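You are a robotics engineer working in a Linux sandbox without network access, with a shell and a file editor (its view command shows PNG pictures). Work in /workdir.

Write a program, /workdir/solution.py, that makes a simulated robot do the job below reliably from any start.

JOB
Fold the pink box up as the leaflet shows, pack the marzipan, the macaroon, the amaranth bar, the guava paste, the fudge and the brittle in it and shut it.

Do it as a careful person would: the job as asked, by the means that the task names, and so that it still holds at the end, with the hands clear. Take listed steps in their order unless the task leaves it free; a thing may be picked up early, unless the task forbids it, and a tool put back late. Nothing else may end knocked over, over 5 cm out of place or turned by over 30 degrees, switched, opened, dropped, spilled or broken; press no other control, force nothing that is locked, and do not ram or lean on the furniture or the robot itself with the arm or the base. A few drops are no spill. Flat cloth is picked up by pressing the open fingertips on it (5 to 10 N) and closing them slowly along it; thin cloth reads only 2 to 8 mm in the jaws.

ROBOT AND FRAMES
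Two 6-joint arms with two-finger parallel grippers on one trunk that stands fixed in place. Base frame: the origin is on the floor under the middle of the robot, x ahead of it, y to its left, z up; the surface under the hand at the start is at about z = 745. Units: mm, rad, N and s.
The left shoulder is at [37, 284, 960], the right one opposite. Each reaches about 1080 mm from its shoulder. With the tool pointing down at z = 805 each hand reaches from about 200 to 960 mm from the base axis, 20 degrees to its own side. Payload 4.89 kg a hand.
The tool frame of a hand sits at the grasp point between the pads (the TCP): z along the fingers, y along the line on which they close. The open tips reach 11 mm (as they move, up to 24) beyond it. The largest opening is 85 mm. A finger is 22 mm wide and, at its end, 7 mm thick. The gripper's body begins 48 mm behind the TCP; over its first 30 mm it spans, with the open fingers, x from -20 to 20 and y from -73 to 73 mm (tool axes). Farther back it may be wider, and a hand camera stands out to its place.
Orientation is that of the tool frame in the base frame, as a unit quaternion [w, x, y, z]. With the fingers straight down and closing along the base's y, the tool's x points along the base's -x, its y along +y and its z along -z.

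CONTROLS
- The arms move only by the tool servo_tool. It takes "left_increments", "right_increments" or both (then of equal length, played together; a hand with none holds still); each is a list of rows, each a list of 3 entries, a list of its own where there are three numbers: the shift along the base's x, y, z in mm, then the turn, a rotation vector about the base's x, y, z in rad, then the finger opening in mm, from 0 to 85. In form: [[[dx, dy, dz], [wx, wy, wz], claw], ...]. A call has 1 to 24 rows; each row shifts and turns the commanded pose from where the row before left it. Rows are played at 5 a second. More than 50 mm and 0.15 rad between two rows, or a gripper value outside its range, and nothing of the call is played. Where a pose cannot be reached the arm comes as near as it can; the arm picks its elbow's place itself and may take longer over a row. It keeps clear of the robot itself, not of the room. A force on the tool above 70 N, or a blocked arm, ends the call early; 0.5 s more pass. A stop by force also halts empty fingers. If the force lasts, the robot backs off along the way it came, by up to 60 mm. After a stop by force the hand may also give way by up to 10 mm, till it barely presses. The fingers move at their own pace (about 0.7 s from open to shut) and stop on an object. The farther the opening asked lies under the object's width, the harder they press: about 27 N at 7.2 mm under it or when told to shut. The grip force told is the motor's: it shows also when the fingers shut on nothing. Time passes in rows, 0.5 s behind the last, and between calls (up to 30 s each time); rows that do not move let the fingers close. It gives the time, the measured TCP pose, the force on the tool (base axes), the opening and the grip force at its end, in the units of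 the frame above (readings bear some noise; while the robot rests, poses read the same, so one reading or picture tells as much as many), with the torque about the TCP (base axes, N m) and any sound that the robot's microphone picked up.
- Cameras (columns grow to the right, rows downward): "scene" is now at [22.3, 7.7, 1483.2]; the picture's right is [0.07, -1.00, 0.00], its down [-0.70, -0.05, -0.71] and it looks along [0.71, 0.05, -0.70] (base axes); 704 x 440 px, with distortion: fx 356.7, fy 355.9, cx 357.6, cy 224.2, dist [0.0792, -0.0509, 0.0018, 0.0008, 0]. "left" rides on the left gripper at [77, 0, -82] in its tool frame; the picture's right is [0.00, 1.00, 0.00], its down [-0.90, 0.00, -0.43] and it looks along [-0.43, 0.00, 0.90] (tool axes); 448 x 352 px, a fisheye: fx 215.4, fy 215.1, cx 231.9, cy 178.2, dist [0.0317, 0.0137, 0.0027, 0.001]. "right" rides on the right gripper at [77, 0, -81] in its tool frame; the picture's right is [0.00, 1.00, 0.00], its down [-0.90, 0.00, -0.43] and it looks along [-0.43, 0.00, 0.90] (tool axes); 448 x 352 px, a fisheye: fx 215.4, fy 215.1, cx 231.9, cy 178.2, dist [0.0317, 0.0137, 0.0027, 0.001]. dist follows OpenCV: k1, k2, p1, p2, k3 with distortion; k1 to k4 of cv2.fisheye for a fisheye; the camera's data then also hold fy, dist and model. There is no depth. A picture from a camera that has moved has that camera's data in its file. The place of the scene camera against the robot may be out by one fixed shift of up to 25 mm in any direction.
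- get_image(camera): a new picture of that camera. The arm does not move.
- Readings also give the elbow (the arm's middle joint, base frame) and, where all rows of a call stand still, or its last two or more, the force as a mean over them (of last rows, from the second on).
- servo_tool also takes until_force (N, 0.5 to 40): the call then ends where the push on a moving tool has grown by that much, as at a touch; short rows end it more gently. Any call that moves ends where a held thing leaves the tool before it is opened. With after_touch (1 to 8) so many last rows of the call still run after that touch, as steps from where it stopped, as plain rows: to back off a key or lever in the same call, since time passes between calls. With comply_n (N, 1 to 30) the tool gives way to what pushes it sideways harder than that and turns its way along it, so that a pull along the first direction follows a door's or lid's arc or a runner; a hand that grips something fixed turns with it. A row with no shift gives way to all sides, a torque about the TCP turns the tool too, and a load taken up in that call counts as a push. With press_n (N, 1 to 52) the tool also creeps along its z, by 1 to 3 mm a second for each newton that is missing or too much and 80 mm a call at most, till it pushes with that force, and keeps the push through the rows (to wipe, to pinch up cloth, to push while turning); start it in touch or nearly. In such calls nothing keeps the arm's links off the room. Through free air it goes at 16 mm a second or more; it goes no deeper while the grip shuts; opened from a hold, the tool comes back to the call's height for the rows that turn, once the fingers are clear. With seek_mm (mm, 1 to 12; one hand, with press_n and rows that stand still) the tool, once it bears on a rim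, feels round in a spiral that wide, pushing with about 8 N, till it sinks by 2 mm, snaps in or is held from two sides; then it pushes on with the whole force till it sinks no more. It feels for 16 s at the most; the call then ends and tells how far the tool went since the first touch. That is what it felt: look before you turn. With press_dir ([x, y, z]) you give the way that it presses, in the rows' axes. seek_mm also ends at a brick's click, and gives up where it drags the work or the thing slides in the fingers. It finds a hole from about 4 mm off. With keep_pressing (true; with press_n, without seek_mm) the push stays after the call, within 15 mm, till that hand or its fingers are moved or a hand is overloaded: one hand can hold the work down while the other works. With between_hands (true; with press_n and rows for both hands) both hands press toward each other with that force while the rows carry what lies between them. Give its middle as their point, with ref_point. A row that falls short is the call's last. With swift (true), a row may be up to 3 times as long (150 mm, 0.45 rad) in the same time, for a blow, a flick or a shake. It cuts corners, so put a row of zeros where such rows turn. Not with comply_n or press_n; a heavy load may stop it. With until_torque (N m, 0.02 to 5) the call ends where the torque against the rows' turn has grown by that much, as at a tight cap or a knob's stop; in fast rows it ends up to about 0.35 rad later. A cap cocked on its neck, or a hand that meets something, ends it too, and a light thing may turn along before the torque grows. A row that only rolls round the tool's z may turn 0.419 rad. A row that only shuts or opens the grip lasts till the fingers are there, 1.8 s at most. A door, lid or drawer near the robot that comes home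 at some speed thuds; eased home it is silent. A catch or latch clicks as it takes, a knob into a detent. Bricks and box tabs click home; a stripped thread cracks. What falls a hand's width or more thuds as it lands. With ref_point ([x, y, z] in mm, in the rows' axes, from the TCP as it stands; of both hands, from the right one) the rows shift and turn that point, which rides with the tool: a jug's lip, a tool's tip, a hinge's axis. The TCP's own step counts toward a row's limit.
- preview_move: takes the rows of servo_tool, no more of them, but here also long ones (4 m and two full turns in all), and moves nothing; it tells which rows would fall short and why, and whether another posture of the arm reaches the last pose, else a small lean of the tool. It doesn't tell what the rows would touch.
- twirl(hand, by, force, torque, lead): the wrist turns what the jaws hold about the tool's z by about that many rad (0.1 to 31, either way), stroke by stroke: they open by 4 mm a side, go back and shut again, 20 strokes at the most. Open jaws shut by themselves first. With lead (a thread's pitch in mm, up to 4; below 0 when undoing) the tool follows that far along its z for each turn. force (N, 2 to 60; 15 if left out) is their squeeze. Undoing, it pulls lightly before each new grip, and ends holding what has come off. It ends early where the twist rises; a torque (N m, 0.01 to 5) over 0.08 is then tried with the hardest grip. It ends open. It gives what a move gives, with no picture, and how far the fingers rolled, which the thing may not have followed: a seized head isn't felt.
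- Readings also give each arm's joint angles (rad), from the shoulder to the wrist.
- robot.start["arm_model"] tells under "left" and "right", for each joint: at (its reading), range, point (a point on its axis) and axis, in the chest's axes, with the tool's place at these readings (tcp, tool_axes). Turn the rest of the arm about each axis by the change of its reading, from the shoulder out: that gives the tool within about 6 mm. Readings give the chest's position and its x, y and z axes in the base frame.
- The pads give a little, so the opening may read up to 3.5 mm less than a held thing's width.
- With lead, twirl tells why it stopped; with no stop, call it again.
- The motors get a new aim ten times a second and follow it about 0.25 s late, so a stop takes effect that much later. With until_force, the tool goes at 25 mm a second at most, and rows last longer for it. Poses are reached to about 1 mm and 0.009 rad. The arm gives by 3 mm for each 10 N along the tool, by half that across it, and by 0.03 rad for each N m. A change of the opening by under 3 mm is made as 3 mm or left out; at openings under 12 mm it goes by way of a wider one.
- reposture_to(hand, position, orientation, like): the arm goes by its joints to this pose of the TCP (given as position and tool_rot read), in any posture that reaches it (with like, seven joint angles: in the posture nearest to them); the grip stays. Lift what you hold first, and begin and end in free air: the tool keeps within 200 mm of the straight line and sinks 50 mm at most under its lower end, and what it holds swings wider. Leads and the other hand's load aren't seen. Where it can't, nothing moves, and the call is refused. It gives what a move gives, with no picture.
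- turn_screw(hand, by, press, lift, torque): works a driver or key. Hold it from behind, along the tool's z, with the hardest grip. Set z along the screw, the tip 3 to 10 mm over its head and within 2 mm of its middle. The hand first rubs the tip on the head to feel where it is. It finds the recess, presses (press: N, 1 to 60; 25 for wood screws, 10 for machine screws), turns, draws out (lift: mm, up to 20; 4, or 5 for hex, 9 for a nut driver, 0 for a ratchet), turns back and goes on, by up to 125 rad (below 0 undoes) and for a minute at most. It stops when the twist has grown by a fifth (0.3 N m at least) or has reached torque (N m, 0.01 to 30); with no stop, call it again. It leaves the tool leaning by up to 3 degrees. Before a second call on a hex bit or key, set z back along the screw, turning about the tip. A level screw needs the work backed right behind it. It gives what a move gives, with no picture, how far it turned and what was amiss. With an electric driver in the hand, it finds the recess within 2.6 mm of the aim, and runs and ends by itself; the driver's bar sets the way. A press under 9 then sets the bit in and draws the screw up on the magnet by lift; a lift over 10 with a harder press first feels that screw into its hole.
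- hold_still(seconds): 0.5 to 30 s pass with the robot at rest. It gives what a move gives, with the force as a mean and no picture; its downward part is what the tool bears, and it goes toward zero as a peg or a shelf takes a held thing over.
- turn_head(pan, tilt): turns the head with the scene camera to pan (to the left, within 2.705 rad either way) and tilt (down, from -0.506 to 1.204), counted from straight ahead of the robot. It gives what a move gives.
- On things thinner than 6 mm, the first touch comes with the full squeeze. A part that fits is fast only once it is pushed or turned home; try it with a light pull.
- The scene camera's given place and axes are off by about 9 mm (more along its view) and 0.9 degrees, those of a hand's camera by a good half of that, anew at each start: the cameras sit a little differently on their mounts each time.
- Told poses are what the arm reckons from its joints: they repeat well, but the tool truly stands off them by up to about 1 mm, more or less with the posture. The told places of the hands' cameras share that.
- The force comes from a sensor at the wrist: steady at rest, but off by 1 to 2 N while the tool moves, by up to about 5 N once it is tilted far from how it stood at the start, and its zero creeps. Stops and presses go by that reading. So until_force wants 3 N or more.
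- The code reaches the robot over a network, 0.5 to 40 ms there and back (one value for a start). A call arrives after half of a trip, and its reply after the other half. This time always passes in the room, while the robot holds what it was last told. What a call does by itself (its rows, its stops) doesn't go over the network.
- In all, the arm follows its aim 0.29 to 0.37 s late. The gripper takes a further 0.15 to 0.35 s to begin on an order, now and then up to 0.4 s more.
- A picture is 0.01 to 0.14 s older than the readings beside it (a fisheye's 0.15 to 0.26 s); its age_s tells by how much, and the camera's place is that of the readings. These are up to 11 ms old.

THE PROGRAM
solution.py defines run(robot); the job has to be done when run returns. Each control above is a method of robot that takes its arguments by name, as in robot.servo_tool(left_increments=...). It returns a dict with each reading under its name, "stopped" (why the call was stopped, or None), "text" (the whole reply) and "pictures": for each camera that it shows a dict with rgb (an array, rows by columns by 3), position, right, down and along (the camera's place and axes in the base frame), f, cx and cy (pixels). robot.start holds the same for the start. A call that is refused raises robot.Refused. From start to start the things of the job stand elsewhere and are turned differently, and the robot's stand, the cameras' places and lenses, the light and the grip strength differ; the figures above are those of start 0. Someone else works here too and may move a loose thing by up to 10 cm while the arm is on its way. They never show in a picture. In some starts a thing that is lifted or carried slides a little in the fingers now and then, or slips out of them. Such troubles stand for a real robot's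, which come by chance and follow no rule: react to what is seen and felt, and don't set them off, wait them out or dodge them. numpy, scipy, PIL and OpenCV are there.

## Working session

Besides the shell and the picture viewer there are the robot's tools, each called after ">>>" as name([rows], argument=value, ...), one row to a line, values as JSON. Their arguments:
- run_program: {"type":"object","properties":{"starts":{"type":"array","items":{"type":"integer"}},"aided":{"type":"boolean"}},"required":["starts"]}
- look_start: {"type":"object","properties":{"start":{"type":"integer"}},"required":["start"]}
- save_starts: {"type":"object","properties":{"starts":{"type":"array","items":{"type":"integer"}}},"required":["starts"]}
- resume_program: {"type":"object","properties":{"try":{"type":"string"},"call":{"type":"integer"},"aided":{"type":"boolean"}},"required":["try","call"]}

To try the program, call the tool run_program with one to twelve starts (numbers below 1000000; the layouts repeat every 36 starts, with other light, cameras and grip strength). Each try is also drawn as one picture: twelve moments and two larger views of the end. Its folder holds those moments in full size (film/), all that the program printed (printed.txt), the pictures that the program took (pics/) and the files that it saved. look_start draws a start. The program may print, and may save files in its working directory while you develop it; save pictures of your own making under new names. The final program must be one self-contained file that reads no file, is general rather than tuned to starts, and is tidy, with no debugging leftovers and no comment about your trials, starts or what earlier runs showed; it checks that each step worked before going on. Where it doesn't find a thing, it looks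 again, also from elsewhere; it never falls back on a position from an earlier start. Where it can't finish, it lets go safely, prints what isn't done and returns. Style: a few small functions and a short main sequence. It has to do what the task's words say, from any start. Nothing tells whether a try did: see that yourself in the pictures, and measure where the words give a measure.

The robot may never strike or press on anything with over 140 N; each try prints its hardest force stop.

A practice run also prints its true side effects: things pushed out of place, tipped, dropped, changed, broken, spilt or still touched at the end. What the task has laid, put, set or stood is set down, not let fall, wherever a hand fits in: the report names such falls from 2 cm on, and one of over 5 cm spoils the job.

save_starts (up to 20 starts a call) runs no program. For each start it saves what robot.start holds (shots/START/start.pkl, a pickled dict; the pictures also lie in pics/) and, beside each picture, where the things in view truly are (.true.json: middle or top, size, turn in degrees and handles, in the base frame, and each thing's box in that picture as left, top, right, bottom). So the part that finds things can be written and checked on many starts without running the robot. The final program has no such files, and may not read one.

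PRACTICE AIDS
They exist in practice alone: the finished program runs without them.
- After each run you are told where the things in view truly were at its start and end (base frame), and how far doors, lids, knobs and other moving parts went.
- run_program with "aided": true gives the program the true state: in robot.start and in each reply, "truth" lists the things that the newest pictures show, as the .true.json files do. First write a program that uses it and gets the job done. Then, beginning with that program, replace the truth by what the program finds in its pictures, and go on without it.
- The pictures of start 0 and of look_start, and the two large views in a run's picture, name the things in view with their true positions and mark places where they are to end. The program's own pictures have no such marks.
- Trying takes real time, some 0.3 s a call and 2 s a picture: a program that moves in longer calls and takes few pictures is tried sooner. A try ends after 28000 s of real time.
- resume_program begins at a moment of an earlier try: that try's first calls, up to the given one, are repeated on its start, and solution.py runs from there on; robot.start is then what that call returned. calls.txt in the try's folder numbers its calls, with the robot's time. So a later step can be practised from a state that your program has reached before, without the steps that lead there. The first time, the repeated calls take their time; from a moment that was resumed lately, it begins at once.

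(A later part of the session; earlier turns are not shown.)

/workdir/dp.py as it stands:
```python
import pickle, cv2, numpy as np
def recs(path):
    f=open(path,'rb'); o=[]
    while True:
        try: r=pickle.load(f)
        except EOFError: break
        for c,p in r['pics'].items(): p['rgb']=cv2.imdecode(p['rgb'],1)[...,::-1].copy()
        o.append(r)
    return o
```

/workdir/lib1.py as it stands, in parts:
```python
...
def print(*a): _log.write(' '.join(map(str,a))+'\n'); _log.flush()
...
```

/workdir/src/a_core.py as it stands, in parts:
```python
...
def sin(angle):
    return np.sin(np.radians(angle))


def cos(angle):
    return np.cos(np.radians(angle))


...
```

```bash
cd /workdir; cat src/b_see.py
```

```text
# ---------------------------------------------------------------- seeing

def around(outline, spacing=9):
    """Points all along a closed outline."""
    corners = np.array(outline, float)
    return np.vstack([np.linspace(a, b, 1 + int(np.linalg.norm(b - a) / spacing), endpoint=False)
                      for a, b in zip(corners, np.roll(corners, -1, 0))])


def blank_panels():
    """Each panel's parent, a point on its crease, the way it extends and its outline, all when flat."""
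    def strip(parent, start, end, wide, narrow):
        return parent, (0, start), EY * np.sign(end), [(-wide, start), (wide, start), (narrow, end), (-narrow, end)]

    panels = {"floor": strip(None, -96.6, 96.6, 91.5, 91.5),
              "front": strip("floor", -96.6, -146.8, 92, 92), "top": strip("front", -146.8, -153.4, 89, 89),
              "inner": strip("top", -153.4, -200, 88, 85), "back": strip("floor", 96.6, 146.7, 89.5, 89.5),
              "lid": strip("back", 146.7, 329.7, 87.1, 87.1), ("flap", 0): strip("lid", 329.7, 369.3, 82, 69)}
    for side in (-1, 1):
        wall = [(91.5, -93.2), (139.3, -93.2), (139.3, 93.2), (91.5, 93.2)]
        wing = [(87.1, 153), (95, 156), (106, 165), (117, 180), (127.3, 198), (127.3, 304), (87.1, 319)]
        panels["side", side] = "floor", (side * 91.5, 0), side * EX, vec(side, 1) * wall
        panels["flap", side] = "lid", (side * 87.1, 0), side * EX, vec(side, 1) * wing
        panels["tab", side] = "inner", (0, -200), -EY, vec(side, 1) * [(34, -200), (67, -200), (66, -203), (35, -203)]
        for end in (-1, 1):
            ear = [(93, 93.2), (138.5, 93.2), (137.8, 130 - end), (129.5, 150 - end), (93, 150 - end)]
            panels["ear", side, end] = ("side", side), (0, end * 93.2), end * EY, vec(side, end) * ear
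    return {name: (parent, vec(*crease, 1.5), np.cross(way, UP), around(outline))
            for name, (parent, crease, way, outline) in panels.items()}


PANELS = blank_panels()


def box_outlines(place, folds):
    """The outlines of both faces of every panel of the box, folded so far, in the base frame."""
    frames, outlines = {None: (rz(place[2]), vec(place[0], place[1], TABLE_Z))}, {}
    for name, (parent, crease, axis, flat) in PANELS.items():
        turn, origin = frames[parent]
        folded = turn @ cv2.Rodrigues(axis * np.radians(folds.get(name, 0)))[0]
        frames[name] = folded, origin + (turn - folded) @ crease
        outlines[name] = [np.c_[flat, np.full(len(flat), z)] @ folded.T + frames[name][1] for z in (0, 3)]
    return outlines


def sample(image, pixels):
    flat = pixels.reshape(-1, pixels.shape[-2], 2).astype(np.float32)
    return cv2.remap(image, flat, None, cv2.INTER_LINEAR).reshape(pixels.shape[:-1] + image.shape[2:])


def grid(xs, ys, z):
    return np.stack(np.broadcast_arrays(xs[:, None], ys[None, :], float(z)), -1)


class View:
    """A hand camera's picture. Its colours are logarithms against the table's wood: red over green,
    blue over green, and green. The mount is the camera's error in place and turn, and woods
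    gathers how the wood has looked to that camera."""

    def __init__(self, picture, mount, woods, edge):
        self.picture, self.mount = picture, mount
        self.position, self.axes = vec(*picture["position"]), np.array([picture[k] for k in ("right", "down", "along")])
        red, green, blue = cv2.split(np.log(cv2.GaussianBlur(np.float32(picture["rgb"]), (0, 0), 0.7) + 8))
        colour = np.dstack([red - green, blue - green, green])
        table = sample(colour, self.project(grid(np.arange(20, 380, 8) + edge, np.arange(-350, 600, 8), TABLE_Z)))
        table = table[table[..., 2] > 4.2]
        if len(table) < 50:
            table = colour.reshape(-1, 3)
        woods.append(np.median(table[table[:, 1] <= np.percentile(table[:, 1], 35)], 0))
        self.colour = colour - np.median(woods, 0)
        reddish, bluish, light = cv2.split(self.colour)
        hidden = (light < -0.55) & (reddish < 0.1) & (bluish > 0.1) | (light < -1.7)    # fingers, the lens's rim
        self.clear = np.float32(cv2.dilate(np.uint8(hidden), np.ones((3, 3))) == 0)

    def project(self, points, change=0):
        mount, lens = self.mount + change, self.picture
        x, y, z = np.moveaxis(((points - self.position) @ self.axes.T - mount[:3]) @ cv2.Rodrigues(np.radians(mount[3:]))[0], -1, 0)
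        radius = np.hypot(x, y) + 1e-9
        angle = np.arctan2(radius, z)
        scale = angle * np.polyval([*lens["dist"][::-1], 1], np.minimum(angle, 1.6) ** 2) / radius
        return np.stack([lens["f"] * x * scale + lens["cx"], lens["fy"] * y * scale + lens["cy"]], -1)

    def silhouette(self, outlines):
        """The box's mask, which of its outlines' points lie on the mask's rim, and the rim's normals there."""
        faces = [self.project(face) for pair in outlines.values() for face in pair]
        mask = np.zeros(np.multiply(self.clear.shape, 2), np.uint8)
        for face in faces + [(a + b) / 2 for a, b in zip(faces[::2], faces[1::2])]:
            cv2.fillPoly(mask, [np.int32(face * 16 + 4)], 1, shift=3)
        pixels = np.vstack(faces)
        normals = np.vstack([np.roll(face, 1, 0) - np.roll(face, -1, 0) for face in faces]) @ [[0, 1], [-1, 0]]
        normals /= np.linalg.norm(normals, axis=1, keepdims=True) + 1e-9
        covered = sample(mask, 2 * (pixels[:, None] + normals[:, None] * vec(-5, -1, 1, 5)[:, None]) + 0.5).astype(int)
        way = covered @ [1, 1, -1, -1] / 2
        rim = (np.abs(way) == 1) & (sample(self.clear, pixels[:, None] + normals[:, None] * vec(-3, 0, 3)[:, None]).min(1) > 0.9)
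        return mask[::2, ::2], rim, (normals * way[:, None])[rim]

    def pinkness(self):
        """From -1 to 1: what could be card, before it is known how the card looks in this picture."""
        reddish, bluish, light = cv2.split(self.colour)
        return np.clip(np.minimum((bluish - 0.14) / 0.08, (light - 1.3 * reddish + 1.15) / 0.2), -1, 1) * self.clear

    def likeness(self, core, hull):
        """From -1 to 1: whether a pixel's colour is commoner within the core or next to the hull."""
        cells = np.clip((self.colour - (-0.5, -0.5, -1.8)) / (0.06, 0.05, 0.12), 0, 23).astype(int) @ [576, 24, 1]
        inside = cv2.erode(core, np.ones((5, 5))) * self.clear
        beside = (cv2.dilate(hull, np.ones((41, 41))) - cv2.dilate(hull, np.ones((5, 5)))) * self.clear
        within, without = (gaussian_filter(np.bincount(cells.ravel(), part.ravel(), 24 ** 3).reshape(24, 24, 24), 0.8).ravel()
                           / (part.sum() + 1) + 1e-5 for part in (inside, beside))
        return np.float32((within - without) / (within + without))[cells] * self.clear


def stacked(outlines):
    return np.vstack([face for pair in outlines.values() for face in pair])


def search_box(views, place, folds, reach, turns):
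    """The place, up to so far from the given one, where the box's rim best parts pink from the rest."""
    steps = np.arange(-reach, reach + 1, 12)
    shifts, best = grid(steps, steps, 0).reshape(-1, 1, 3), (-np.inf, place)
    pinks = [cv2.GaussianBlur(view.pinkness(), (0, 0), 3) for view in views]
    for turn in np.arange(-turns, turns + 1, 6):
        outlines, score = box_outlines(place + (0, 0, turn), folds), np.zeros(len(shifts))
        for view, pink in zip(views, pinks):
            _, rim, normals = view.silhouette(outlines)
            if rim.sum() > 20:
                pixels, out = view.project(stacked(outlines)[rim][::4] + shifts), 7 * normals[::4]
                score += (sample(pink, pixels - out) - sample(pink, pixels + out)).sum(1)
        best = max(best, (score.max(), place + shifts[score.argmax(), 0] + (0, 0, turn)), key=lambda pair: pair[0])
    return best[1]


def fit_box(views, start, folds, spread, mounts=()):
    """Fits the box's place, and the given mounts, to the rims in the views.
    Returns the place and the share of the rims that was found where it belongs."""
    place, spread = start, vec(spread, spread, spread / 3, *[4, 4, 4, 0.5, 0.5, 0.5] * len(mounts))
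    for reach in (16, 12, 8, 5, 4, 4):
        outlines, slopes, misses = box_outlines(place, folds), [], []
        points, moved = stacked(outlines), [stacked(box_outlines(place + 0.1 * unit, folds)) for unit in np.eye(3)]
        for view in views:
            mask, rim, normals = view.silhouette(outlines)
            if rim.sum() < 10:
                continue
            pixels, offsets = view.project(points[rim]), np.arange(-reach - 3, reach + 4)
            across = sample(view.likeness(mask, mask), pixels[:, None] + normals[:, None] * offsets[:, None])
            at = 3 + np.cumsum(across, 1)[:, 3:-3].argmax(1)
            near = np.take_along_axis(across, at[:, None] + np.arange(-2, 4), 1)
            sharp = near[:, :2].mean(1) - near[:, -2:].mean(1) > 0.7
            misses.append(np.where(sharp, offsets[at] + 0.5 + near[:, 1:5].sum(1) / 2, 99))
            others = [view.project(other[rim]) for other in moved] + [
                view.project(points[rim], 0.1 * unit * (mount is view.mount)) for mount in mounts for unit in np.eye(6)]
            slopes.append(np.array([((other - pixels) * normals).sum(1) / 0.1 for other in others]).T)
        if not misses:
            return start, 0
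        slopes, misses, step = np.vstack(slopes), np.concatenate(misses), np.zeros(len(spread))
        for _ in range(4):
            weighted = slopes.T * (misses < 99) / (1 + ((misses - slopes @ step) / (reach / 4)) ** 2) ** 2 / 4
            drift = np.concatenate([place - start, *mounts])
            step = np.linalg.solve(weighted @ slopes + np.diag(spread ** -2.0), weighted @ misses - drift / spread ** 2)
        place = place + step[:3]
        for mount, change in zip(mounts, step[3:].reshape(-1, 6)):
            mount += change
    return place, (np.abs(misses) < 2.5).sum() / max(len(misses), 80)


def evidence(views, place, before, after):
    """From -1 to 1: whether the views show the box with the folds before or with those after."""
    votes = area = 0
    for view in views:
        old, new = (view.silhouette(box_outlines(place, folds))[0] for folds in (before, after))
        change = cv2.morphologyEx(old ^ new, cv2.MORPH_OPEN, np.ones((4, 4))) * (2.0 * new - 1) * view.clear
        votes, area = votes + (view.likeness(old & new, old | new) * change).sum(), area + np.abs(change).sum()
    return votes / (area + 100)


def table_edge(views):
    """The x at which the dark floor gives way to the table's top."""
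    xs, score = np.arange(440, 800, 2), 0
    for view in views:
        pixels = view.project(grid(xs, np.arange(-250, 450, 6), TABLE_Z))
        light, seen = sample(view.colour, pixels)[..., 2], sample(np.ones_like(view.clear), pixels) > 0.99
        score += (np.tanh((light[6:] - light[:-6]) / 0.5) * (seen[6:] & seen[:-6])).sum(1)
    return xs[3 + score.argmax()]
```

```bash
cd /workdir; ls runs/037_start64 runs/037_start64/film; sed -n 120,200p runs/037_start64/log.txt | cut -c1-240; grep -n "lid up" runs/03[4-7]*/log.txt | cut -c1-220 | head -30
```

```text
runs/037_start64:
calls.txt
data.pkl
film
film.png
log.txt
pics
printed.txt
solution.py

runs/037_start64/film:
00_0s.png
01_27s.png
02_55s.png
03_96s.png
04_122s.png
05_154s.png
06_194s.png
07_243s.png
08_307s.png
09_436s.png
10_539s.png
11_655s.png
   STOPPED stopped in row 2 (right hand): the force on the tool changed by as much as was asked; the 
   grip 39.2 0.1
   grip 37.4 0.8
   grip 37.1 3.9
   LOST macaroon
[524.9] LOOK [753.6 175.3  22.9] q0.79 err [ 2.6  5.3 -0.1] box 751 170 y23 fw=89 iw=87 lfe=90 ls=90 lf=84 rfe=90 rs=90 wt=93 
   sweets  | maca 0.65 e3 | amar 0.46 e2 | guav 0.48 e3 | fudg 0.51 e4 | brit 0.44 e5
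   sweets  | maca 0.57 e4 | amar 0.52 e5 | guav 0.49 e7
   sweets  | maca 0.83 e3 | amar 0.53 e4 | guav 0.60 e3 | fudg 0.34 e20
   STOPPED stopped in row 2 (right hand): the force on the tool changed by as much as was asked; the 
   grip 39.2 0.1
   grip 38.1 1.1
   LOST macaroon
[553.3] LOOK [753.5 175.2  22.9] q0.82 err [ 2.5  5.2 -0.1] box 751 170 y23 fw=89 iw=87 lfe=90 ls=90 lf=84 rfe=90 rs=90 wt=93 
   sweets  | maca 0.66 e3 | amar 0.49 e2 | guav 0.48 e7 | fudg 0.54 e4 | brit 0.48 e5
   sweets  | maca 0.55 e4 | amar 0.50 e6 | guav 0.55 e7
   sweets  | maca 0.82 e3 | amar 0.52 e2 | guav 0.62 e3 | fudg 0.35 e20 | brit 0.05 e19
   STOPPED stopped in row 2 (right hand): the force on the tool changed by as much as was asked; the 
   grip 39.2 0.1
   grip 36.0 5.5
   STOPPED stopped in row 3 (right hand): the held thing left the tool; the commanded pose is now the
   LOST macaroon
[582.5] LOOK [753.6 175.5  23. ] q0.69 err [ 2.6  5.5 -0. ] box 751 170 y23 fw=89 iw=87 lfe=90 ls=90 lf=84 rfe=90 rs=90 wt=93 
   sweets  | maca 0.67 e5 | amar 0.48 e3 | guav 0.47 e3 | fudg 0.54 e4 | brit 0.45 e5
   sweets  | maca 0.57 e4 | amar 0.56 e6 | guav 0.57 e8
   sweets  | maca 0.83 e3 | amar 0.53 e4 | guav 0.59 e3 | fudg 0.37 e21 | brit 0.01 e21
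   STOPPED stopped in row 2 (right hand): the force on the tool changed by as much as was asked; the 
   grip 39.2 0.1
   grip 36.4 8.6
   STOPPED stopped in row 3 (right hand): the held thing left the tool; the commanded pose is now the
   LOST macaroon
[611.6] LOOK [753.6 175.2  22.9] q0.77 err [ 2.6  5.2 -0.1] box 751 170 y23 fw=89 iw=87 lfe=90 ls=90 lf=84 rfe=90 rs=90 wt=93 
   sweets  | maca 0.66 e4 | amar 0.49 e3 | guav 0.49 e3 | fudg 0.53 e4 | brit 0.42 e5
   sweets  | maca 0.57 e4 | amar 0.53 e4 | guav 0.57 e7
   sweets  | maca 0.82 e2 | amar 0.55 e3 | guav 0.60 e3 | fudg 0.40 e22
   STOPPED stopped in row 2 (right hand): the force on the tool changed by as much as was asked; the 
   grip 39.2 0.0
   grip 38.1 0.5
   STOPPED stopped in row 1 (right hand): the held thing left the tool; the commanded pose is now the
   grip 33.2 22.9
   STOPPED stopped in row 3 (right hand): the held thing left the tool; the commanded pose is now the
   LOST macaroon
[646.5] LOOK [754.  175.3  22.9] q0.77 err [ 3.   5.3 -0.1] box 751 170 y23 fw=89 iw=87 lfe=90 ls=90 lf=84 rfe=90 rs=90 wt=93 
runs/034_start40/log.txt:68:[268.6] lid up |l [-100 97 102] F[-1 2 -2] g0 box 709 170 y17 fw=89 iw=90 lfe=90 llw=12 ls=90 rfe=90 rs=90 wt=90 
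runs/034_start50/log.txt:71:[288.2] lid up |l [-100 96 103] F[-2 3 1] g0 box 711 171 y17 fw=90 iw=86 lfe=90 llw=12 ls=90 rfe=90 rs=90 wt=93 
runs/034_start58/log.txt:74:[286.9] lid up |l [-99 95 103] F[-1 4 -1] g0 box 711 170 y17 fw=90 iw=86 lfe=90 llw=12 ls=90 rfe=90 rs=90 wt=93 
runs/035_start59/log.txt:74:[298.9] lid up |l [-101 95 103] F[1 2 -1] g0 box 713 171 y18 fw=90 iw=86 lfe=90 llw=11 ls=91 rfe=90 rs=90 wt=93 
runs/035_start60/log.txt:82:[319.6] lid up |l [-100 95 103] F[-2 4 0] g0 box 712 172 y17 fw=90 iw=86 lfe=90 llw=13 ls=90 rfe=90 rs=90 wt=93 
runs/035_start61/log.txt:79:[306.8] lid up |l [-100 95 102] F[2 3 0] g0 box 711 172 y17 fw=90 iw=85 lfe=90 llw=13 ls=90 rfe=90 rs=90 wt=94 
runs/035_start62/log.txt:77:[302.3] lid up |l [-99 97 102] F[1 3 1] g0 box 756 172 y22 fw=90 iw=84 lfe=90 llw=13 ls=90 rfe=90 rs=90 wt=95 
runs/035_start63/log.txt:77:[300.7] lid up |l [-100 96 102] F[-1 2 0] g0 box 754 170 y23 fw=89 iw=87 lfe=90 llw=11 ls=90 rfe=90 rs=90 wt=92 
runs/035_start76/log.txt:85:[319.5] lid up |l [-99 95 103] F[-2 6 -1] g0 box 711 169 y17 fw=90 iw=85 lfe=90 llw=13 ls=90 rfe=90 rs=90 wt=95 
runs/036_start54/log.txt:73:[274.2] lid up |l [-101 95 103] F[-2 -1 0] g0 box 713 171 y17 fw=89 iw=87 lfe=90 llw=13 ls=91 rfe=90 rs=90 wt=92 
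runs/036_start64/log.txt:71:[272.8] lid up |l [-100 95 102] F[-1 4 1] g0 box 756 171 y23 fw=90 iw=87 lfe=90 llw=13 ls=91 rfe=90 rs=90 wt=92 
runs/036_start65/log.txt:75:[295.1] lid up |l [-99 96 103] F[-2 2 0] g0 box 754 171 y23 fw=89 iw=88 lfe=90 llw=11 ls=90 rfe=90 rs=90 wt=92 
runs/036_start66/log.txt:69:[264.1] lid up |l [-100 95 103] F[-1 2 -1] g0 box 756 172 y23 fw=90 iw=84 lfe=90 llw=12 ls=91 rfe=90 rs=90 wt=95 
runs/036_start69/log.txt:90:[342.3] lid up |l [-99 95 103] F[0 3 1] g0 box 711 170 y17 fw=90 iw=86 lfe=90 llw=13 ls=90 rfe=90 rs=90 wt=93 
runs/036_start71/log.txt:84:[333.3] lid up |l [-100 95 103] F[-1 2 -1] g0 box 710 200 y17 fw=89 iw=87 lfe=90 llw=11 ls=90 rfe=90 rs=89 wt=92 
runs/037_start64/log.txt:76:[285.9] lid up |l [-98 96 103] F[-1 3 1] g0 box 753 171 y23 fw=89 iw=87 lfe=90 llw=12 ls=90 rfe=90 rs=90 wt=92 
runs/037_start66/log.txt:70:[276.2] lid up |l [-100 96 102] F[-1 3 -2] g0 box 755 171 y22 fw=90 iw=86 lfe=90 llw=12 ls=90 rfe=90 rs=90 wt=93 
runs/037_start69/log.txt:74:[296.7] lid up |l [-101 95 103] F[-2 2 1] g0 box 711 170 y18 fw=89 iw=88 lfe=90 llw=12 ls=90 rfe=90 rs=90 wt=91 
runs/037_start71/log.txt:74:[305.7] lid up |l [-98 95 104] F[-2 3 -1] g0 box 710 198 y17 fw=89 iw=87 lfe=90 llw=12 ls=90 rfe=90 rs=90 wt=92 
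```

```bash
cd /workdir; cat src/b_sweets.py; cat src/x_drop.py; cat s10.py
```

```text
# The height is that of the rim that is seen from above; in glare the tint turns into the second one.
Look = namedtuple("Look", "length width height tint glaring least_score")
# The point is the middle of the foot; a round sweet has no yaw.
Sighting = namedtuple("Sighting", "point yaw look score")

SWEETS = {
    "marzipan": Look(43, 43, 17, (-0.2, 0.16), (-0.2, 0.22), 0.48),
    "macaroon": Look(43, 43, 12, (0.16, -0.4), (0.12, -0.3), 0.45),
    "amaranth bar": Look(50, 34, 18, (-0.06, 0.01), (-0.09, 0.06), 0.6),
    "guava paste": Look(42, 32, 19, (0.8, 0.24), (0.05, 0.39), 0.48),
    "fudge": Look(52, 28, 19, (0.35, 0.57), (0.25, 0.5), 0.45),
    "brittle": Look(50, 32, 17, (0.13, -0.25), (-0.04, 0.18), 0.6),
}
GROUNDS = {0: (vec(0, 0), -0.1), 9: (vec(-0.16, 0.25), 0)}      # table and board, by height: colour, odds
RIGHT_SIDE = vec(840, -110, 0)          # the middle of the table's part that only the right hand serves
SPOTS = np.arange(-34, 35, 2)[:, None] + 1j * np.arange(-34, 35, 2)


def ring(radius):
    return np.uint8(np.abs(np.abs(SPOTS) - radius) < 2)


def looks_after_fall(name):
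    """A sweet that fell may lie as before, on its back or on its edge."""
    look = SWEETS[name]
    if look.length == look.width:
        return [look]
    back = look._replace(tint=(0.1, 0.35), glaring=(-0.15, 0.18)) if name == "fudge" else look     # white underneath
    return [look, back, back._replace(width=look.height, height=look.width, least_score=look.least_score + 0.1)]


def rim_kernel(look, yaw):
    """Rewards edges on a sweet's rim and not within it. Directions are squared complex numbers."""
    spot = SPOTS * np.exp(-1j * np.radians(yaw))
    along, across = np.abs(spot.real) + 1 - look.length / 2, np.abs(spot.imag) + 1 - look.width / 2
    if look.length == look.width:
        off, normal = np.abs(spot) + 1 - look.width / 2, np.exp(2j * np.angle(spot))
    else:
        off, normal = np.maximum(along, across), np.sign(along - across)
    rim, within = np.exp(-(off / 1.5) ** 2), np.abs(off + 9) < 4.5
    weights = rim / rim.sum() - (0.7 * within / within.sum() if look.width > 20 else 0)
    return np.conj(normal * np.exp(2j * np.radians(yaw))) * weights


def top_view(views, points):
    """The edges that the views agree on at these points, and the colours there."""
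    edges, tints, seen = 0, 0, 0
    for view in views:
        pixels = view.project(points)
        colour, clear = sample(view.colour, pixels), cv2.erode(np.float32(sample(view.clear, pixels) > 0.9), np.ones((3, 3)))
        edge = (cv2.Sobel(colour, -1, 0, 1) + 1j * cv2.Sobel(colour, -1, 1, 0)) ** 2 @ [2, 2, 1]
        edges, tints, seen = edges + clear * edge / (np.abs(edge) + 0.045), tints + clear[..., None] * colour[..., :2], seen + clear
    return edges / np.maximum(seen, 1), np.where(seen[..., None] > 0, tints / np.maximum(seen, 1)[..., None], -0.5)


def sweet_scores(views, looks, points):
    """How well a sweet's rim, colour and ground match at these points of the table, by foot, yaw and look."""
    scores = {}
    for look, (foot, (below, odds)) in product(looks, GROUNDS.items()):
        edges, tints = top_view(views, points + UP * (TABLE_Z + foot + look.height - 1.5))
        backing = cv2.filter2D(np.exp(-((tints - below) ** 2).sum(-1) / 0.03), -1, ring(32) / ring(32).sum())
        stray, whiter = cv2.blur(tints, (9, 9)) - look.tint, np.subtract(look.glaring, look.tint)
        glare = np.clip(stray @ whiter / (whiter @ whiter), 0, 1)
        unlike = ((stray - glare[..., None] * whiter) ** 2).sum(-1) / 0.06 + 0.15 * glare ** 2
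        likely = odds + 0.3 * backing - unlike - look.least_score
        if look is SWEETS["marzipan"]:  # white on white, it may show little more than its teal dot
            red = cv2.blur(tints[..., 0], (3, 3))
            likely += 0.25 * cv2.dilate(np.clip((cv2.erode(red, ring(10)) - red) / 0.12, 0, 1), ring(9))
        for yaw in range(0, 180, 10) if look.length > look.width else [None]:
            scores[foot, yaw, look] = fftconvolve(edges, rim_kernel(look, yaw or 0), "same").real + likely
    return scores


def find_sweets(views, looks, middle, reach, allowed, known):
    """Shares the names out among the eight likeliest spots, with an eye on where the sweets were before.
    Returns the sightings of those that are seen."""
    steps, names = np.arange(-reach, reach + 1, 2), list(looks)
    points = grid(middle[0] + steps, middle[1] + steps, 0)
    scores = [sweet_scores(views, looks[name], points) for name in names]
    best = np.where(allowed(points), [np.max(list(each.values()), 0) for each in scores], -9)
    peaks, table, found = [], np.zeros((len(names), 8)), {}
    for column in range(8):
        apart = np.linalg.norm(points - points.reshape(-1, 3)[best.max(0).argmax()], axis=-1)
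        peaks.append([np.unravel_index(np.where(apart < 10, each, -99).argmax(), apart.shape) for each in best])
        for row, (name, at) in enumerate(zip(names, peaks[-1])):
            stayed = name in known and np.linalg.norm(known[name].point - points[at]) < 22
            table[row, column] = max(0, best[row][at] + 0.12 * stayed)
        best[:, apart < 32] = -9
    for row, column in zip(*linear_sum_assignment(-table)):
        if table[row, column] > 0:
            at = peaks[column][row]
            foot, yaw, look = max(scores[row], key=lambda key: scores[row][key][at])
            found[names[row]] = Sighting(points[at] + UP * foot, yaw, look, table[row, column])
    return found


_dropped=set()
def mishap(arms,eyes,name,way,stage):
    """dev: deliberate releases, to practise the recovery"""
    if name in _dropped: return
    k=list(PACKING).index(name); rng=np.random.default_rng(START*10+k); kind=(START+k)%6; x=PACKING[name][1]
    if stage==0 and kind<5:
        if kind in (0,3): at=(x+rng.uniform(-20,20),rng.uniform(-150,-128))
        elif kind==1: at=(x+rng.uniform(-30,30),rng.uniform(-200,-160))
        else:
            s=eyes.in_box(eyes.sweets[name][0]); f=rng.uniform(0.45,0.8); at=tuple(s[:2]*(1-f)+f*vec(x,-165))
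        roll=rng.uniform(-50,50) if at[1]<-140 else rng.uniform(-15,15)
        p,t,_,sp=way((*at,46))[0]
        arms.go(RIGHT,(p+UP*0,rz(roll)@t,None,sp),STAY)
    elif stage==1 and kind==5:
        at=(x,rng.uniform(-112,-70)); arms.go(RIGHT,*way((*at,66)),STAY)
    else: return
    _dropped.add(name); arms.grip(RIGHT,eyes.sweets[name].look.width+8); arms.wait(1)
    r=arms.robot.get_image(camera='right'); absorb(r); t=TRUTH[name]
    say('   DROP',name,'kind',kind,np.round(at),'->',(arms.axes.T@(vec(*t['centre'])-arms.origin)).round(),'tilt',t['tilt'],'yaw',round(wrap(t['yaw']-eyes.place[2],180)))
import sys, numpy as np, cv2
from dp import recs
from tools import sheet, up
ims=[];lab=[]
def add(run,ts,h):
    R=recs(f'runs/{run}/data.pkl')
    for t in ts:
        r=min((r for r in R if h in r['pics']),key=lambda r:abs(r['t']-t)); ims.append(r['pics'][h]['rgb']); lab.append(f"{run[9:]} {r['t']}")
for a in sys.argv[1:]:
    run,h,ts=a.split(':'); add(run,map(float,ts.split(',')),{'l':'left','r':'right'}[h])
sheet(ims,4,'/tmp/a.png',lab)
```

View /workdir/runs/037_start64/film.png

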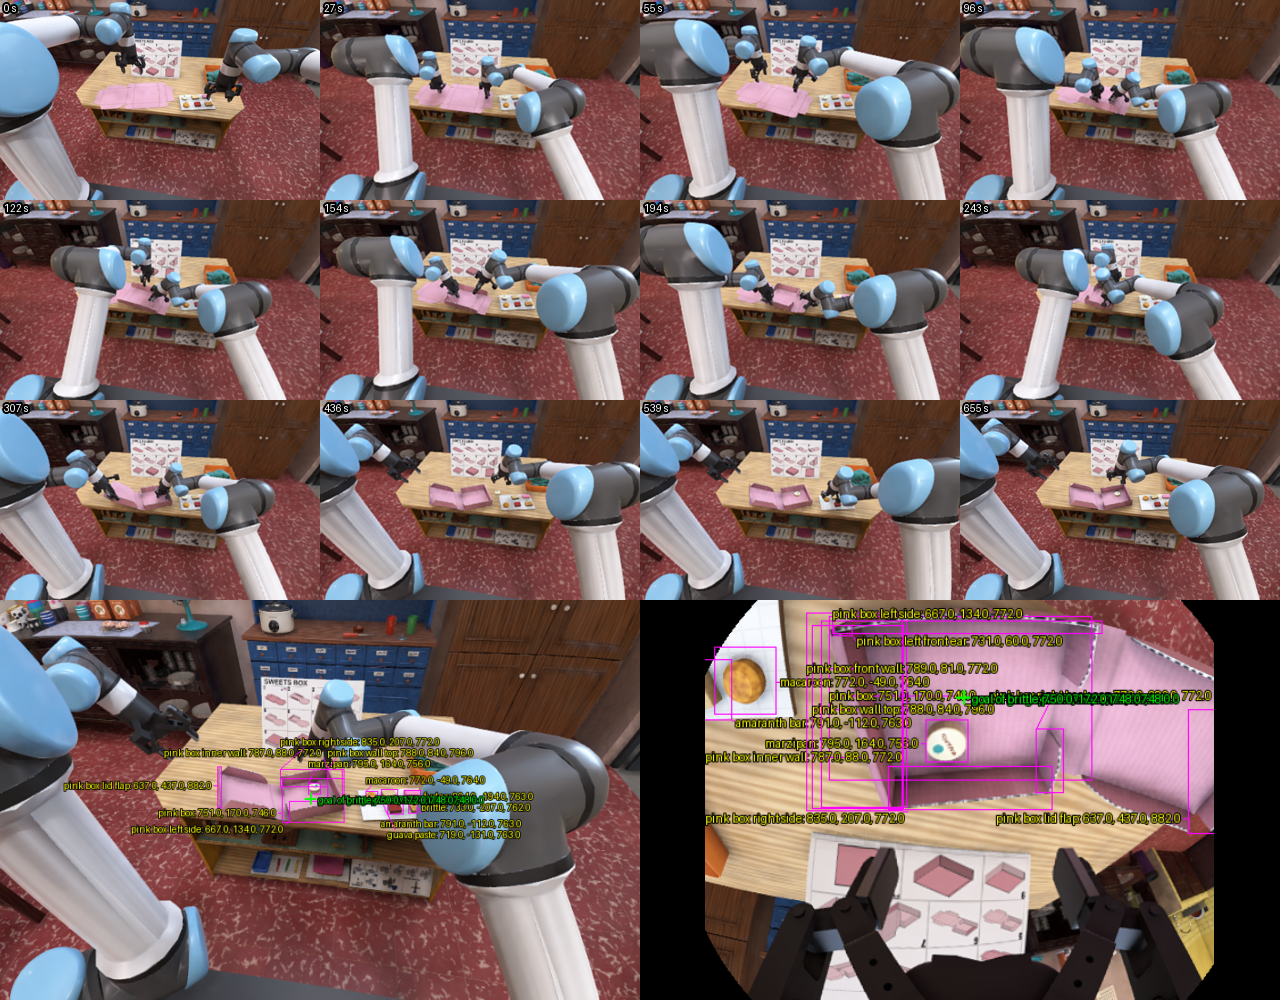

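```bash
cd /workdir; python s10.py 037_start64:r:466,473,476,497,500,510,513,516 && echo ok; python - <<'E'
from dp import recs
R=recs('runs/037_start64/data.pkl')
for r in R:
    if r['t']>400:
        t=r['truth'].get('macaroon'); print(r['t'],list(r['pics']),t and (t['centre'],t['tilt'],t['yaw']))
print([ (k,v.get('now')) for k,v in R[-1]['truth'].items()])
E
```

```text
ok
408.1 ['left'] ([704.0, -54.0, 764.0], 0, -83.0)
415.6 ['right'] ([704.0, -54.0, 764.0], 0, -83.0)
418.0 ['right'] ([704.0, -54.0, 764.0], 0, -83.0)
419.4 ['right'] ([704.0, -54.0, 764.0], 0, -83.0)
438.6 ['right'] ([704.0, -54.0, 764.0], 0, -83.0)
441.4 ['right'] ([704.0, -54.0, 764.0], 0, -83.0)
443.1 ['right'] ([704.0, -54.0, 764.0], 0, -83.0)
445.1 ['right'] ([704.0, -54.0, 764.0], 0, -83.0)
446.8 ['right'] ([704.0, -54.0, 764.0], 0, -83.0)
449.2 ['right'] ([704.0, -54.0, 764.0], 0, -83.0)
450.7 ['right'] ([704.0, -54.0, 764.0], 0, -83.0)
470.1 ['right'] ([705.0, -54.0, 764.0], 0, -83.0)
472.7 ['right'] ([705.0, -54.0, 764.0], 0, -83.0)
474.1 ['right'] ([705.0, -54.0, 764.0], 0, -83.0)
493.7 ['right'] ([761.0, -59.0, 764.0], 0, -82.0)
496.4 ['right'] ([761.0, -59.0, 764.0], 0, -82.0)
498.1 ['right'] ([761.0, -59.0, 764.0], 0, -82.0)
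500.7 ['right'] ([761.0, -59.0, 764.0], 0, -82.0)
502.4 ['right'] ([761.0, -59.0, 764.0], 0, -82.0)
505.0 ['right'] ([761.0, -59.0, 764.0], 0, -82.0)
506.4 ['right'] ([761.0, -59.0, 764.0], 0, -82.0)
524.9 ['right'] ([761.0, -57.0, 764.0], 0, -83.0)
527.7 ['right'] ([761.0, -57.0, 764.0], 0, -83.0)
529.3 ['right'] ([761.0, -57.0, 764.0], 0, -83.0)
531.8 ['right'] ([761.0, -57.0, 764.0], 0, -83.0)
533.5 ['right'] ([761.0, -57.0, 764.0], 0, -83.0)
536.1 ['right'] ([761.0, -57.0, 764.0], 0, -83.0)
537.6 ['right'] ([761.0, -57.0, 764.0], 0, -83.0)
553.3 ['right'] ([761.0, -57.0, 764.0], 0, -84.0)
556.1 ['right'] ([761.0, -57.0, 764.0], 0, -84.0)
557.7 ['right'] ([761.0, -57.0, 764.0], 0, -84.0)
560.1 ['right'] ([761.0, -57.0, 764.0], 0, -84.0)
561.7 ['right'] ([761.0, -57.0, 764.0], 0, -84.0)
564.4 ['right'] ([761.0, -57.0, 764.0], 0, -84.0)
565.8 ['right'] ([761.0, -57.0, 764.0], 0, -84.0)
582.5 ['right'] ([763.0, -55.0, 764.0], 0, -85.0)
585.3 ['right'] ([763.0, -55.0, 764.0], 0, -85.0)
586.9 ['right'] ([763.0, -55.0, 764.0], 0, -85.0)
589.4 ['right'] ([763.0, -55.0, 764.0], 0, -85.0)
591.1 ['right'] ([763.0, -55.0, 764.0], 0, -85.0)
593.8 ['right'] ([763.0, -55.0, 764.0], 0, -85.0)
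595.2 ['right'] ([763.0, -55.0, 764.0], 0, -85.0)
611.6 ['right'] ([764.0, -53.0, 764.0], 0, -87.0)
614.5 ['right'] ([764.0, -53.0, 764.0], 0, -87.0)
616.1 ['right'] ([764.0, -53.0, 764.0], 0, -87.0)
618.7 ['right'] ([764.0, -53.0, 764.0], 0, -87.0)
620.3 ['right'] ([764.0, -53.0, 764.0], 0, -87.0)
623.0 ['right'] ([764.0, -53.0, 764.0], 0, -87.0)
624.5 ['right'] ([764.0, -53.0, 764.0], 0, -87.0)
646.5 ['right'] ([772.0, -49.0, 764.0], 0, -89.0)
[('pink box', None), ('marzipan', None), ('pink box inside', None), ('macaroon', None), ('amaranth bar', None), ('guava paste', None), ('fudge', None), ('brittle', None), ('pink box left side', 89.5), ('pink box left back ear', 86.1), ('pink box back wall', 0.1), ('sweets board', None), ('pink box left front ear', 89.6), ('pink box left lid wing', 94.4), ('pink box front wall', 89.4), ('pink box lid', -0.6), ('pink box right side', 89.5), ('pink box wall top', 92.6), ('pink box right back ear', 88.6), ('pink box right lid wing', 94.5), ('teal t-shirt', None), ('pink box inner wall', 86.6), ('pink box right front ear', 89.6), ('pink box lid flap', 83.5)]
```

```bash
cd /workdir; python - <<'E'
from dp import recs
for run in ('037_start66','037_start64'):
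  R=recs(f'runs/{run}/data.pkl')
  for r in R[::9]+R[-1:]:
    T=r['truth']
    print(run,r['t'],[(k[9:],T[k].get('now'),T[k]['centre'],T[k].get('tilt'),T[k]['t']) for k in ('pink box back wall','pink box lid') if k in T])
E
grep -n "" runs/037_start64/calls.txt | awk -F'[ :]' '1' | sed -n '330,400p' | cut -c1-160
```

```text
037_start66 2.3 [('back wall', -0.0, [850.0, 251.0, 746.0], None, None)]
037_start66 74.8 [('back wall', 0.0, [769.0, 309.0, 746.0], None, None), ('lid', 0.0, [800.0, 421.0, 746.0], None, 65.1)]
037_start66 191.8 [('back wall', 0.1, [772.0, 309.0, 746.0], None, None), ('lid', 0.0, [800.0, 421.0, 746.0], None, 65.1)]
037_start66 405.3 [('back wall', -0.0, [773.0, 312.0, 747.0], None, 221.6), ('lid', 9.3, [716.0, 258.0, 888.0], None, 390.8)]
037_start66 440.6 [('back wall', 29.2, [698.0, 294.0, 759.0], None, None), ('lid', -1.0, [658.0, 388.0, 814.0], None, None)]
037_start66 490.8 [('back wall', 29.2, [698.0, 294.0, 759.0], None, None), ('lid', -1.0, [658.0, 388.0, 814.0], None, None)]
037_start66 526.9 [('back wall', 29.2, [698.0, 294.0, 759.0], None, None), ('lid', -1.0, [658.0, 388.0, 814.0], None, None)]
037_start66 581.3 [('back wall', 29.2, [698.0, 294.0, 759.0], None, None), ('lid', -1.0, [658.0, 388.0, 814.0], None, None)]
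037_start66 646.1 [('back wall', 29.2, [698.0, 294.0, 759.0], None, None), ('lid', -1.0, [658.0, 388.0, 814.0], None, None)]
037_start66 678.2 [('back wall', 29.2, [698.0, 294.0, 759.0], None, None), ('lid', -1.0, [658.0, 388.0, 814.0], None, None)]
037_start66 733.3 [('back wall', 29.2, [698.0, 294.0, 759.0], None, None), ('lid', -1.0, [658.0, 388.0, 814.0], None, 731.1)]
037_start66 768.9 [('back wall', 29.2, [698.0, 294.0, 759.0], None, 765.7), ('lid', -1.0, [658.0, 388.0, 814.0], None, 755.9)]
037_start66 808.9 [('back wall', 29.2, [698.0, 294.0, 759.0], None, 779.9), ('lid', -1.0, [658.0, 388.0, 814.0], None, None)]
037_start66 865.3 [('back wall', 29.2, [698.0, 294.0, 759.0], None, 831.8), ('lid', 91.2, [740.0, 197.0, 799.0], None, None)]
037_start64 2.3 [('back wall', -0.0, [767.0, 366.0, 746.0], None, None), ('lid', 0.0, [743.0, 480.0, 746.0], None, 0.0)]
037_start64 70.2 [('back wall', -0.0, [767.0, 377.0, 747.0], None, None), ('lid', 0.0, [795.0, 490.0, 746.0], None, None)]
037_start64 177.6 [('back wall', 0.3, [771.0, 378.0, 747.0], None, None), ('lid', 0.0, [795.0, 490.0, 746.0], None, 74.3)]
037_start64 408.1 [('back wall', 0.1, [772.0, 380.0, 749.0], None, 233.4), ('lid', 9.4, [713.0, 260.0, 888.0], None, 400.9)]
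037_start64 449.2 [('back wall', 0.1, [772.0, 380.0, 749.0], None, 233.4), ('lid', -0.6, [665.0, 372.0, 817.0], None, None)]
037_start64 502.4 [('back wall', 0.1, [772.0, 380.0, 749.0], None, 233.4), ('lid', -0.6, [665.0, 372.0, 817.0], None, None)]
037_start64 537.6 [('back wall', 0.1, [772.0, 380.0, 749.0], None, 233.4), ('lid', -0.6, [665.0, 372.0, 817.0], None, None)]
037_start64 585.3 [('back wall', 0.1, [772.0, 380.0, 749.0], None, 233.4), ('lid', -0.6, [665.0, 372.0, 817.0], None, None)]
037_start64 618.7 [('back wall', 0.1, [772.0, 380.0, 749.0], None, 233.4), ('lid', -0.6, [665.0, 372.0, 817.0], None, None)]
037_start64 646.5 [('back wall', 0.1, [772.0, 380.0, 749.0], None, 233.4), ('lid', -0.6, [665.0, 372.0, 817.0], None, 644.4)]
330:330 553.3 s get_image
331:331 556.1 s servo_tool
332:332 556.1 s get_image
333:333 557.7 s servo_tool
334:334 557.7 s get_image
335:335 560.1 s servo_tool
336:336 560.1 s get_image
337:337 561.7 s servo_tool
338:338 561.7 s get_image
339:339 564.4 s servo_tool
340:340 564.4 s get_image
341:341 565.8 s servo_tool
342:342 565.8 s get_image
343:343 567.5 s servo_tool
344:344 569.4 s servo_tool
345:345 570.6 s servo_tool
346:346 572.0 s servo_tool
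347:347 573.4 s servo_tool
348:348 574.5 s servo_tool
349:349 575.3 s servo_tool
350:350 576.3 s hold_still
351:351 577.3 s hold_still
352:352 578.5 s servo_tool
353:353 579.5 s servo_tool
354:354 580.5 s hold_still
355:355 582.5 s servo_tool
356:356 582.5 s get_image
357:357 585.3 s servo_tool
358:358 585.3 s get_image
359:359 586.9 s servo_tool
360:360 586.9 s get_image
361:361 589.4 s servo_tool
362:362 589.4 s get_image
363:363 591.1 s servo_tool
364:364 591.1 s get_image
365:365 593.8 s servo_tool
366:366 593.8 s get_image
367:367 595.2 s servo_tool
368:368 595.2 s get_image
369:369 596.9 s servo_tool
370:370 598.8 s servo_tool
371:371 600.0 s servo_tool
372:372 601.0 s servo_tool
373:373 602.4 s servo_tool
374:374 603.4 s servo_tool
375:375 604.2 s servo_tool
376:376 605.2 s hold_still
377:377 606.2 s hold_still
378:378 607.6 s servo_tool
379:379 608.6 s servo_tool
380:380 609.6 s hold_still
381:381 611.6 s servo_tool
382:382 611.6 s get_image
383:383 614.5 s servo_tool
384:384 614.5 s get_image
385:385 616.1 s servo_tool
386:386 616.1 s get_image
387:387 618.7 s servo_tool
388:388 618.7 s get_image
389:389 620.3 s servo_tool
390:390 620.3 s get_image
391:391 623.0 s servo_tool
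392:392 623.0 s get_image
393:393 624.5 s servo_tool
394:394 624.5 s get_image
395:395 626.1 s servo_tool
396:396 628.0 s servo_tool
397:397 629.4 s servo_tool
398:398 630.6 s servo_tool
399:399 631.8 s servo_tool
400:400 633.0 s servo_tool
```

View /tmp/a.png

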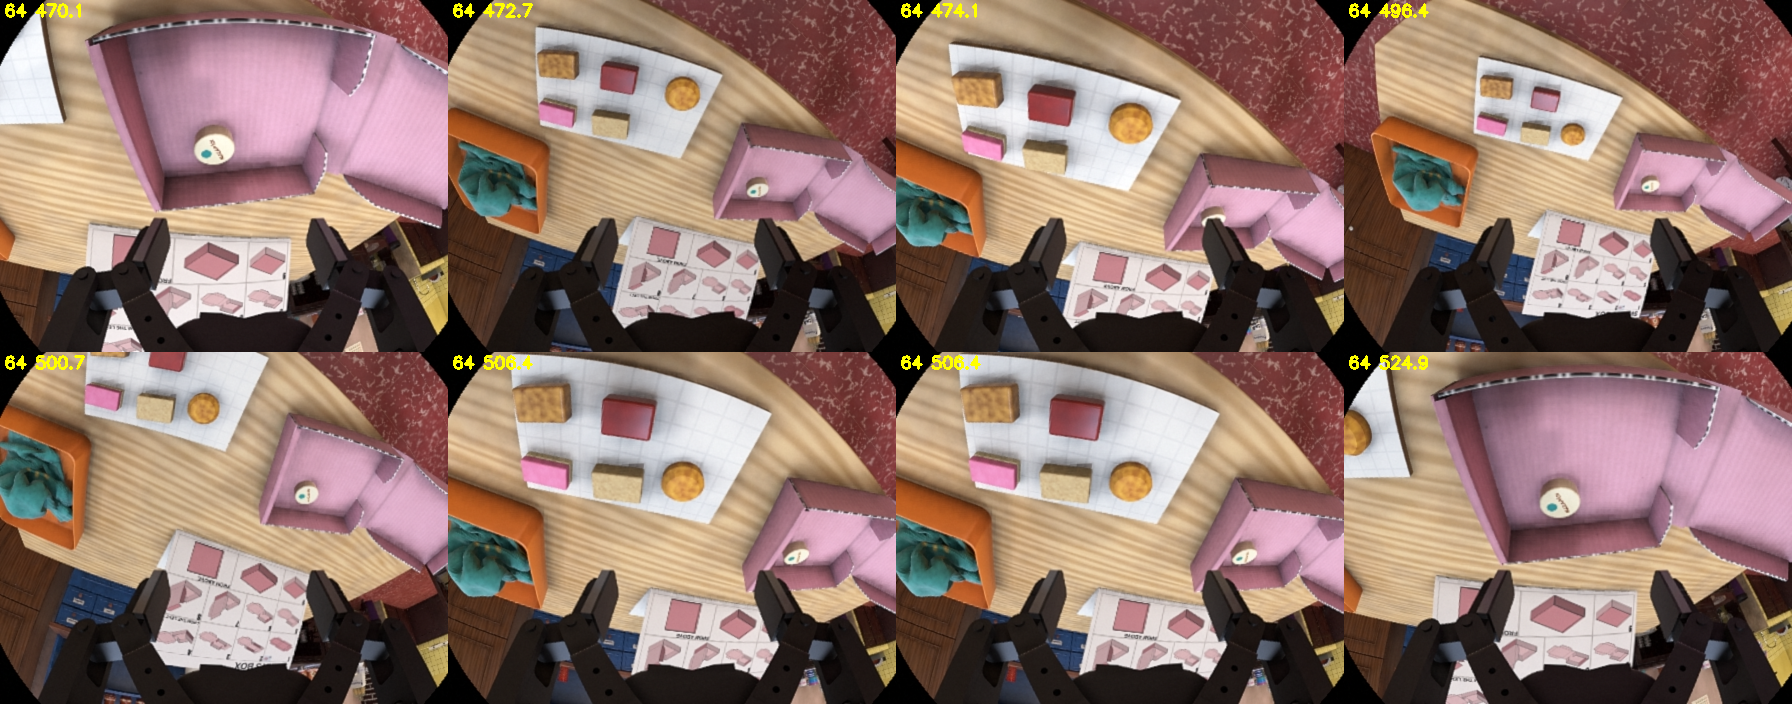

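```bash
cd /workdir; cat s7.py; cat dp.py; cat > s18.py <<'E'
import glob, numpy as np, sys
from dp import recs
S={"marzipan":(43,43),"macaroon":(43,43),"amaranth bar":(50,34),"guava paste":(42,32),"fudge":(52,28),"brittle":(50,32)}
def outline(n,t):
    l,w=S[n]; c=np.array(t['centre'][:2]); a=np.radians(t['yaw'])
    if l==w: u=np.linspace(0,6.283,80); return c+l/2*np.c_[np.cos(u),np.sin(u)]
    u=np.linspace(-1,1,25); P=np.vstack([np.c_[u*l/2,0*u+s*w/2] for s in(-1,1)]+[np.c_[0*u+s*l/2,u*w/2] for s in(-1,1)])
    return c+P@np.array([[np.cos(a),np.sin(a)],[-np.sin(a),np.cos(a)]])
def gap(n,T):
    o=outline(n,T[n]); return min((np.linalg.norm(o[:,None]-outline(m,T[m])[None],axis=-1).min(),m) for m in S if m!=n and m in T)
for d in sorted(glob.glob('runs/0[23]*/data.pkl')):
    try: R=recs(d)
    except Exception as e: continue
    if not R: continue
    prev=None; first=True
    for r in R:
        T=r['truth']
        if first and all(n in T for n in S):
            first=False
            if len(sys.argv)>1: print(d[5:17],'start gaps',[round(gap(n,T)[0]) for n in S], T['fudge'].get('size'))
        if prev:
            for n in S:
                if n in T and n in prev:
                    m=np.linalg.norm(np.subtract(T[n]['centre'],prev[n]['centre'])[:2])
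                    if 15<m<105 and T[n]['centre'][2]>760 and T[n]['centre'][2]<770 and prev[n]['centre'][2]>760:
                        g=gap(n,T); print(d[5:17],r['t'],n,'moved %.0f'%m,'dyaw %.0f'%(T[n]['yaw']-prev[n]['yaw']),'gap %.0f'%g[0],g[1])
        prev=T
E
timeout 550 python s18.py
```

```text
import sys,glob,numpy as np
from dp import recs
for d in sorted(sum([glob.glob(f'runs/{k}*/data.pkl') for k in sys.argv[1:]],[])):
    R=recs(d); prev={}; o=[]
    for r in R:
        for n,t in r.get('truth',{}).items():
            if 'centre' not in t or n.startswith('pink box'): continue
            c=np.array(t['centre'])
            if n in prev and np.linalg.norm(c-prev[n][0])>8 and not (r['tag'].startswith('down') and n in r['tag']): o.append(f"{n} {prev[n][1]}..{t['t']} {np.round(c-prev[n][0])} z{c[2]:.0f} [{r['tag']}]")
            prev[n]=c,t['t']
    print(d,[x for x in o if '[down' not in x or 'z76' in x or 'board' in x][:6])
import pickle, cv2, numpy as np
def recs(path):
    f=open(path,'rb'); o=[]
    while True:
        try: r=pickle.load(f)
        except EOFError: break
        for c,p in r['pics'].items(): p['rgb']=cv2.imdecode(p['rgb'],1)[...,::-1].copy()
        o.append(r)
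    return o
026_start77/ 146.9 marzipan moved 15 dyaw -4 gap 17 amaranth bar
027_start44/ 500.3 guava paste moved 68 dyaw -4 gap 58 fudge
032_start43/ 492.3 amaranth bar moved 69 dyaw 3 gap 19 guava paste
032_start52/ 430.0 macaroon moved 31 dyaw -1 gap 13 guava paste
032_start52/ 511.0 fudge moved 17 dyaw 17 gap 49 brittle
032_start56/ 500.4 guava paste moved 60 dyaw -1 gap 51 fudge
035_start59/ 508.5 marzipan moved 22 dyaw -2 gap 30 macaroon
035_start59/ 508.5 macaroon moved 21 dyaw -2 gap 30 marzipan
035_start59/ 508.5 guava paste moved 18 dyaw -2 gap 18 amaranth bar
035_start59/ 508.5 fudge moved 16 dyaw -2 gap 39 brittle
035_start59/ 508.5 brittle moved 15 dyaw -2 gap 24 guava paste
035_start63/ 597.9 brittle moved 35 dyaw -349 gap 10 guava paste
035_start76/ 919.2 marzipan moved 97 dyaw -6 gap 0 macaroon
036_start64/ 486.7 macaroon moved 105 dyaw -12 gap 28 amaranth bar
036_start71/ 526.6 macaroon moved 17 dyaw 2 gap 36 guava paste
036_start71/ 526.6 guava paste moved 15 dyaw 2 gap 31 brittle
036_start71/ 717.0 guava paste moved 93 dyaw 3 gap 80 fudge
037_start64/ 493.7 macaroon moved 56 dyaw 1 gap 18 amaranth bar
037_start71/ 497.9 macaroon moved 20 dyaw 3 gap 35 guava paste
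037_start71/ 497.9 amaranth bar moved 17 dyaw 3 gap 24 marzipan
037_start71/ 497.9 guava paste moved 17 dyaw 3 gap 31 brittle
037_start71/ 694.5 guava paste moved 97 dyaw 0 gap 83 fudge
```

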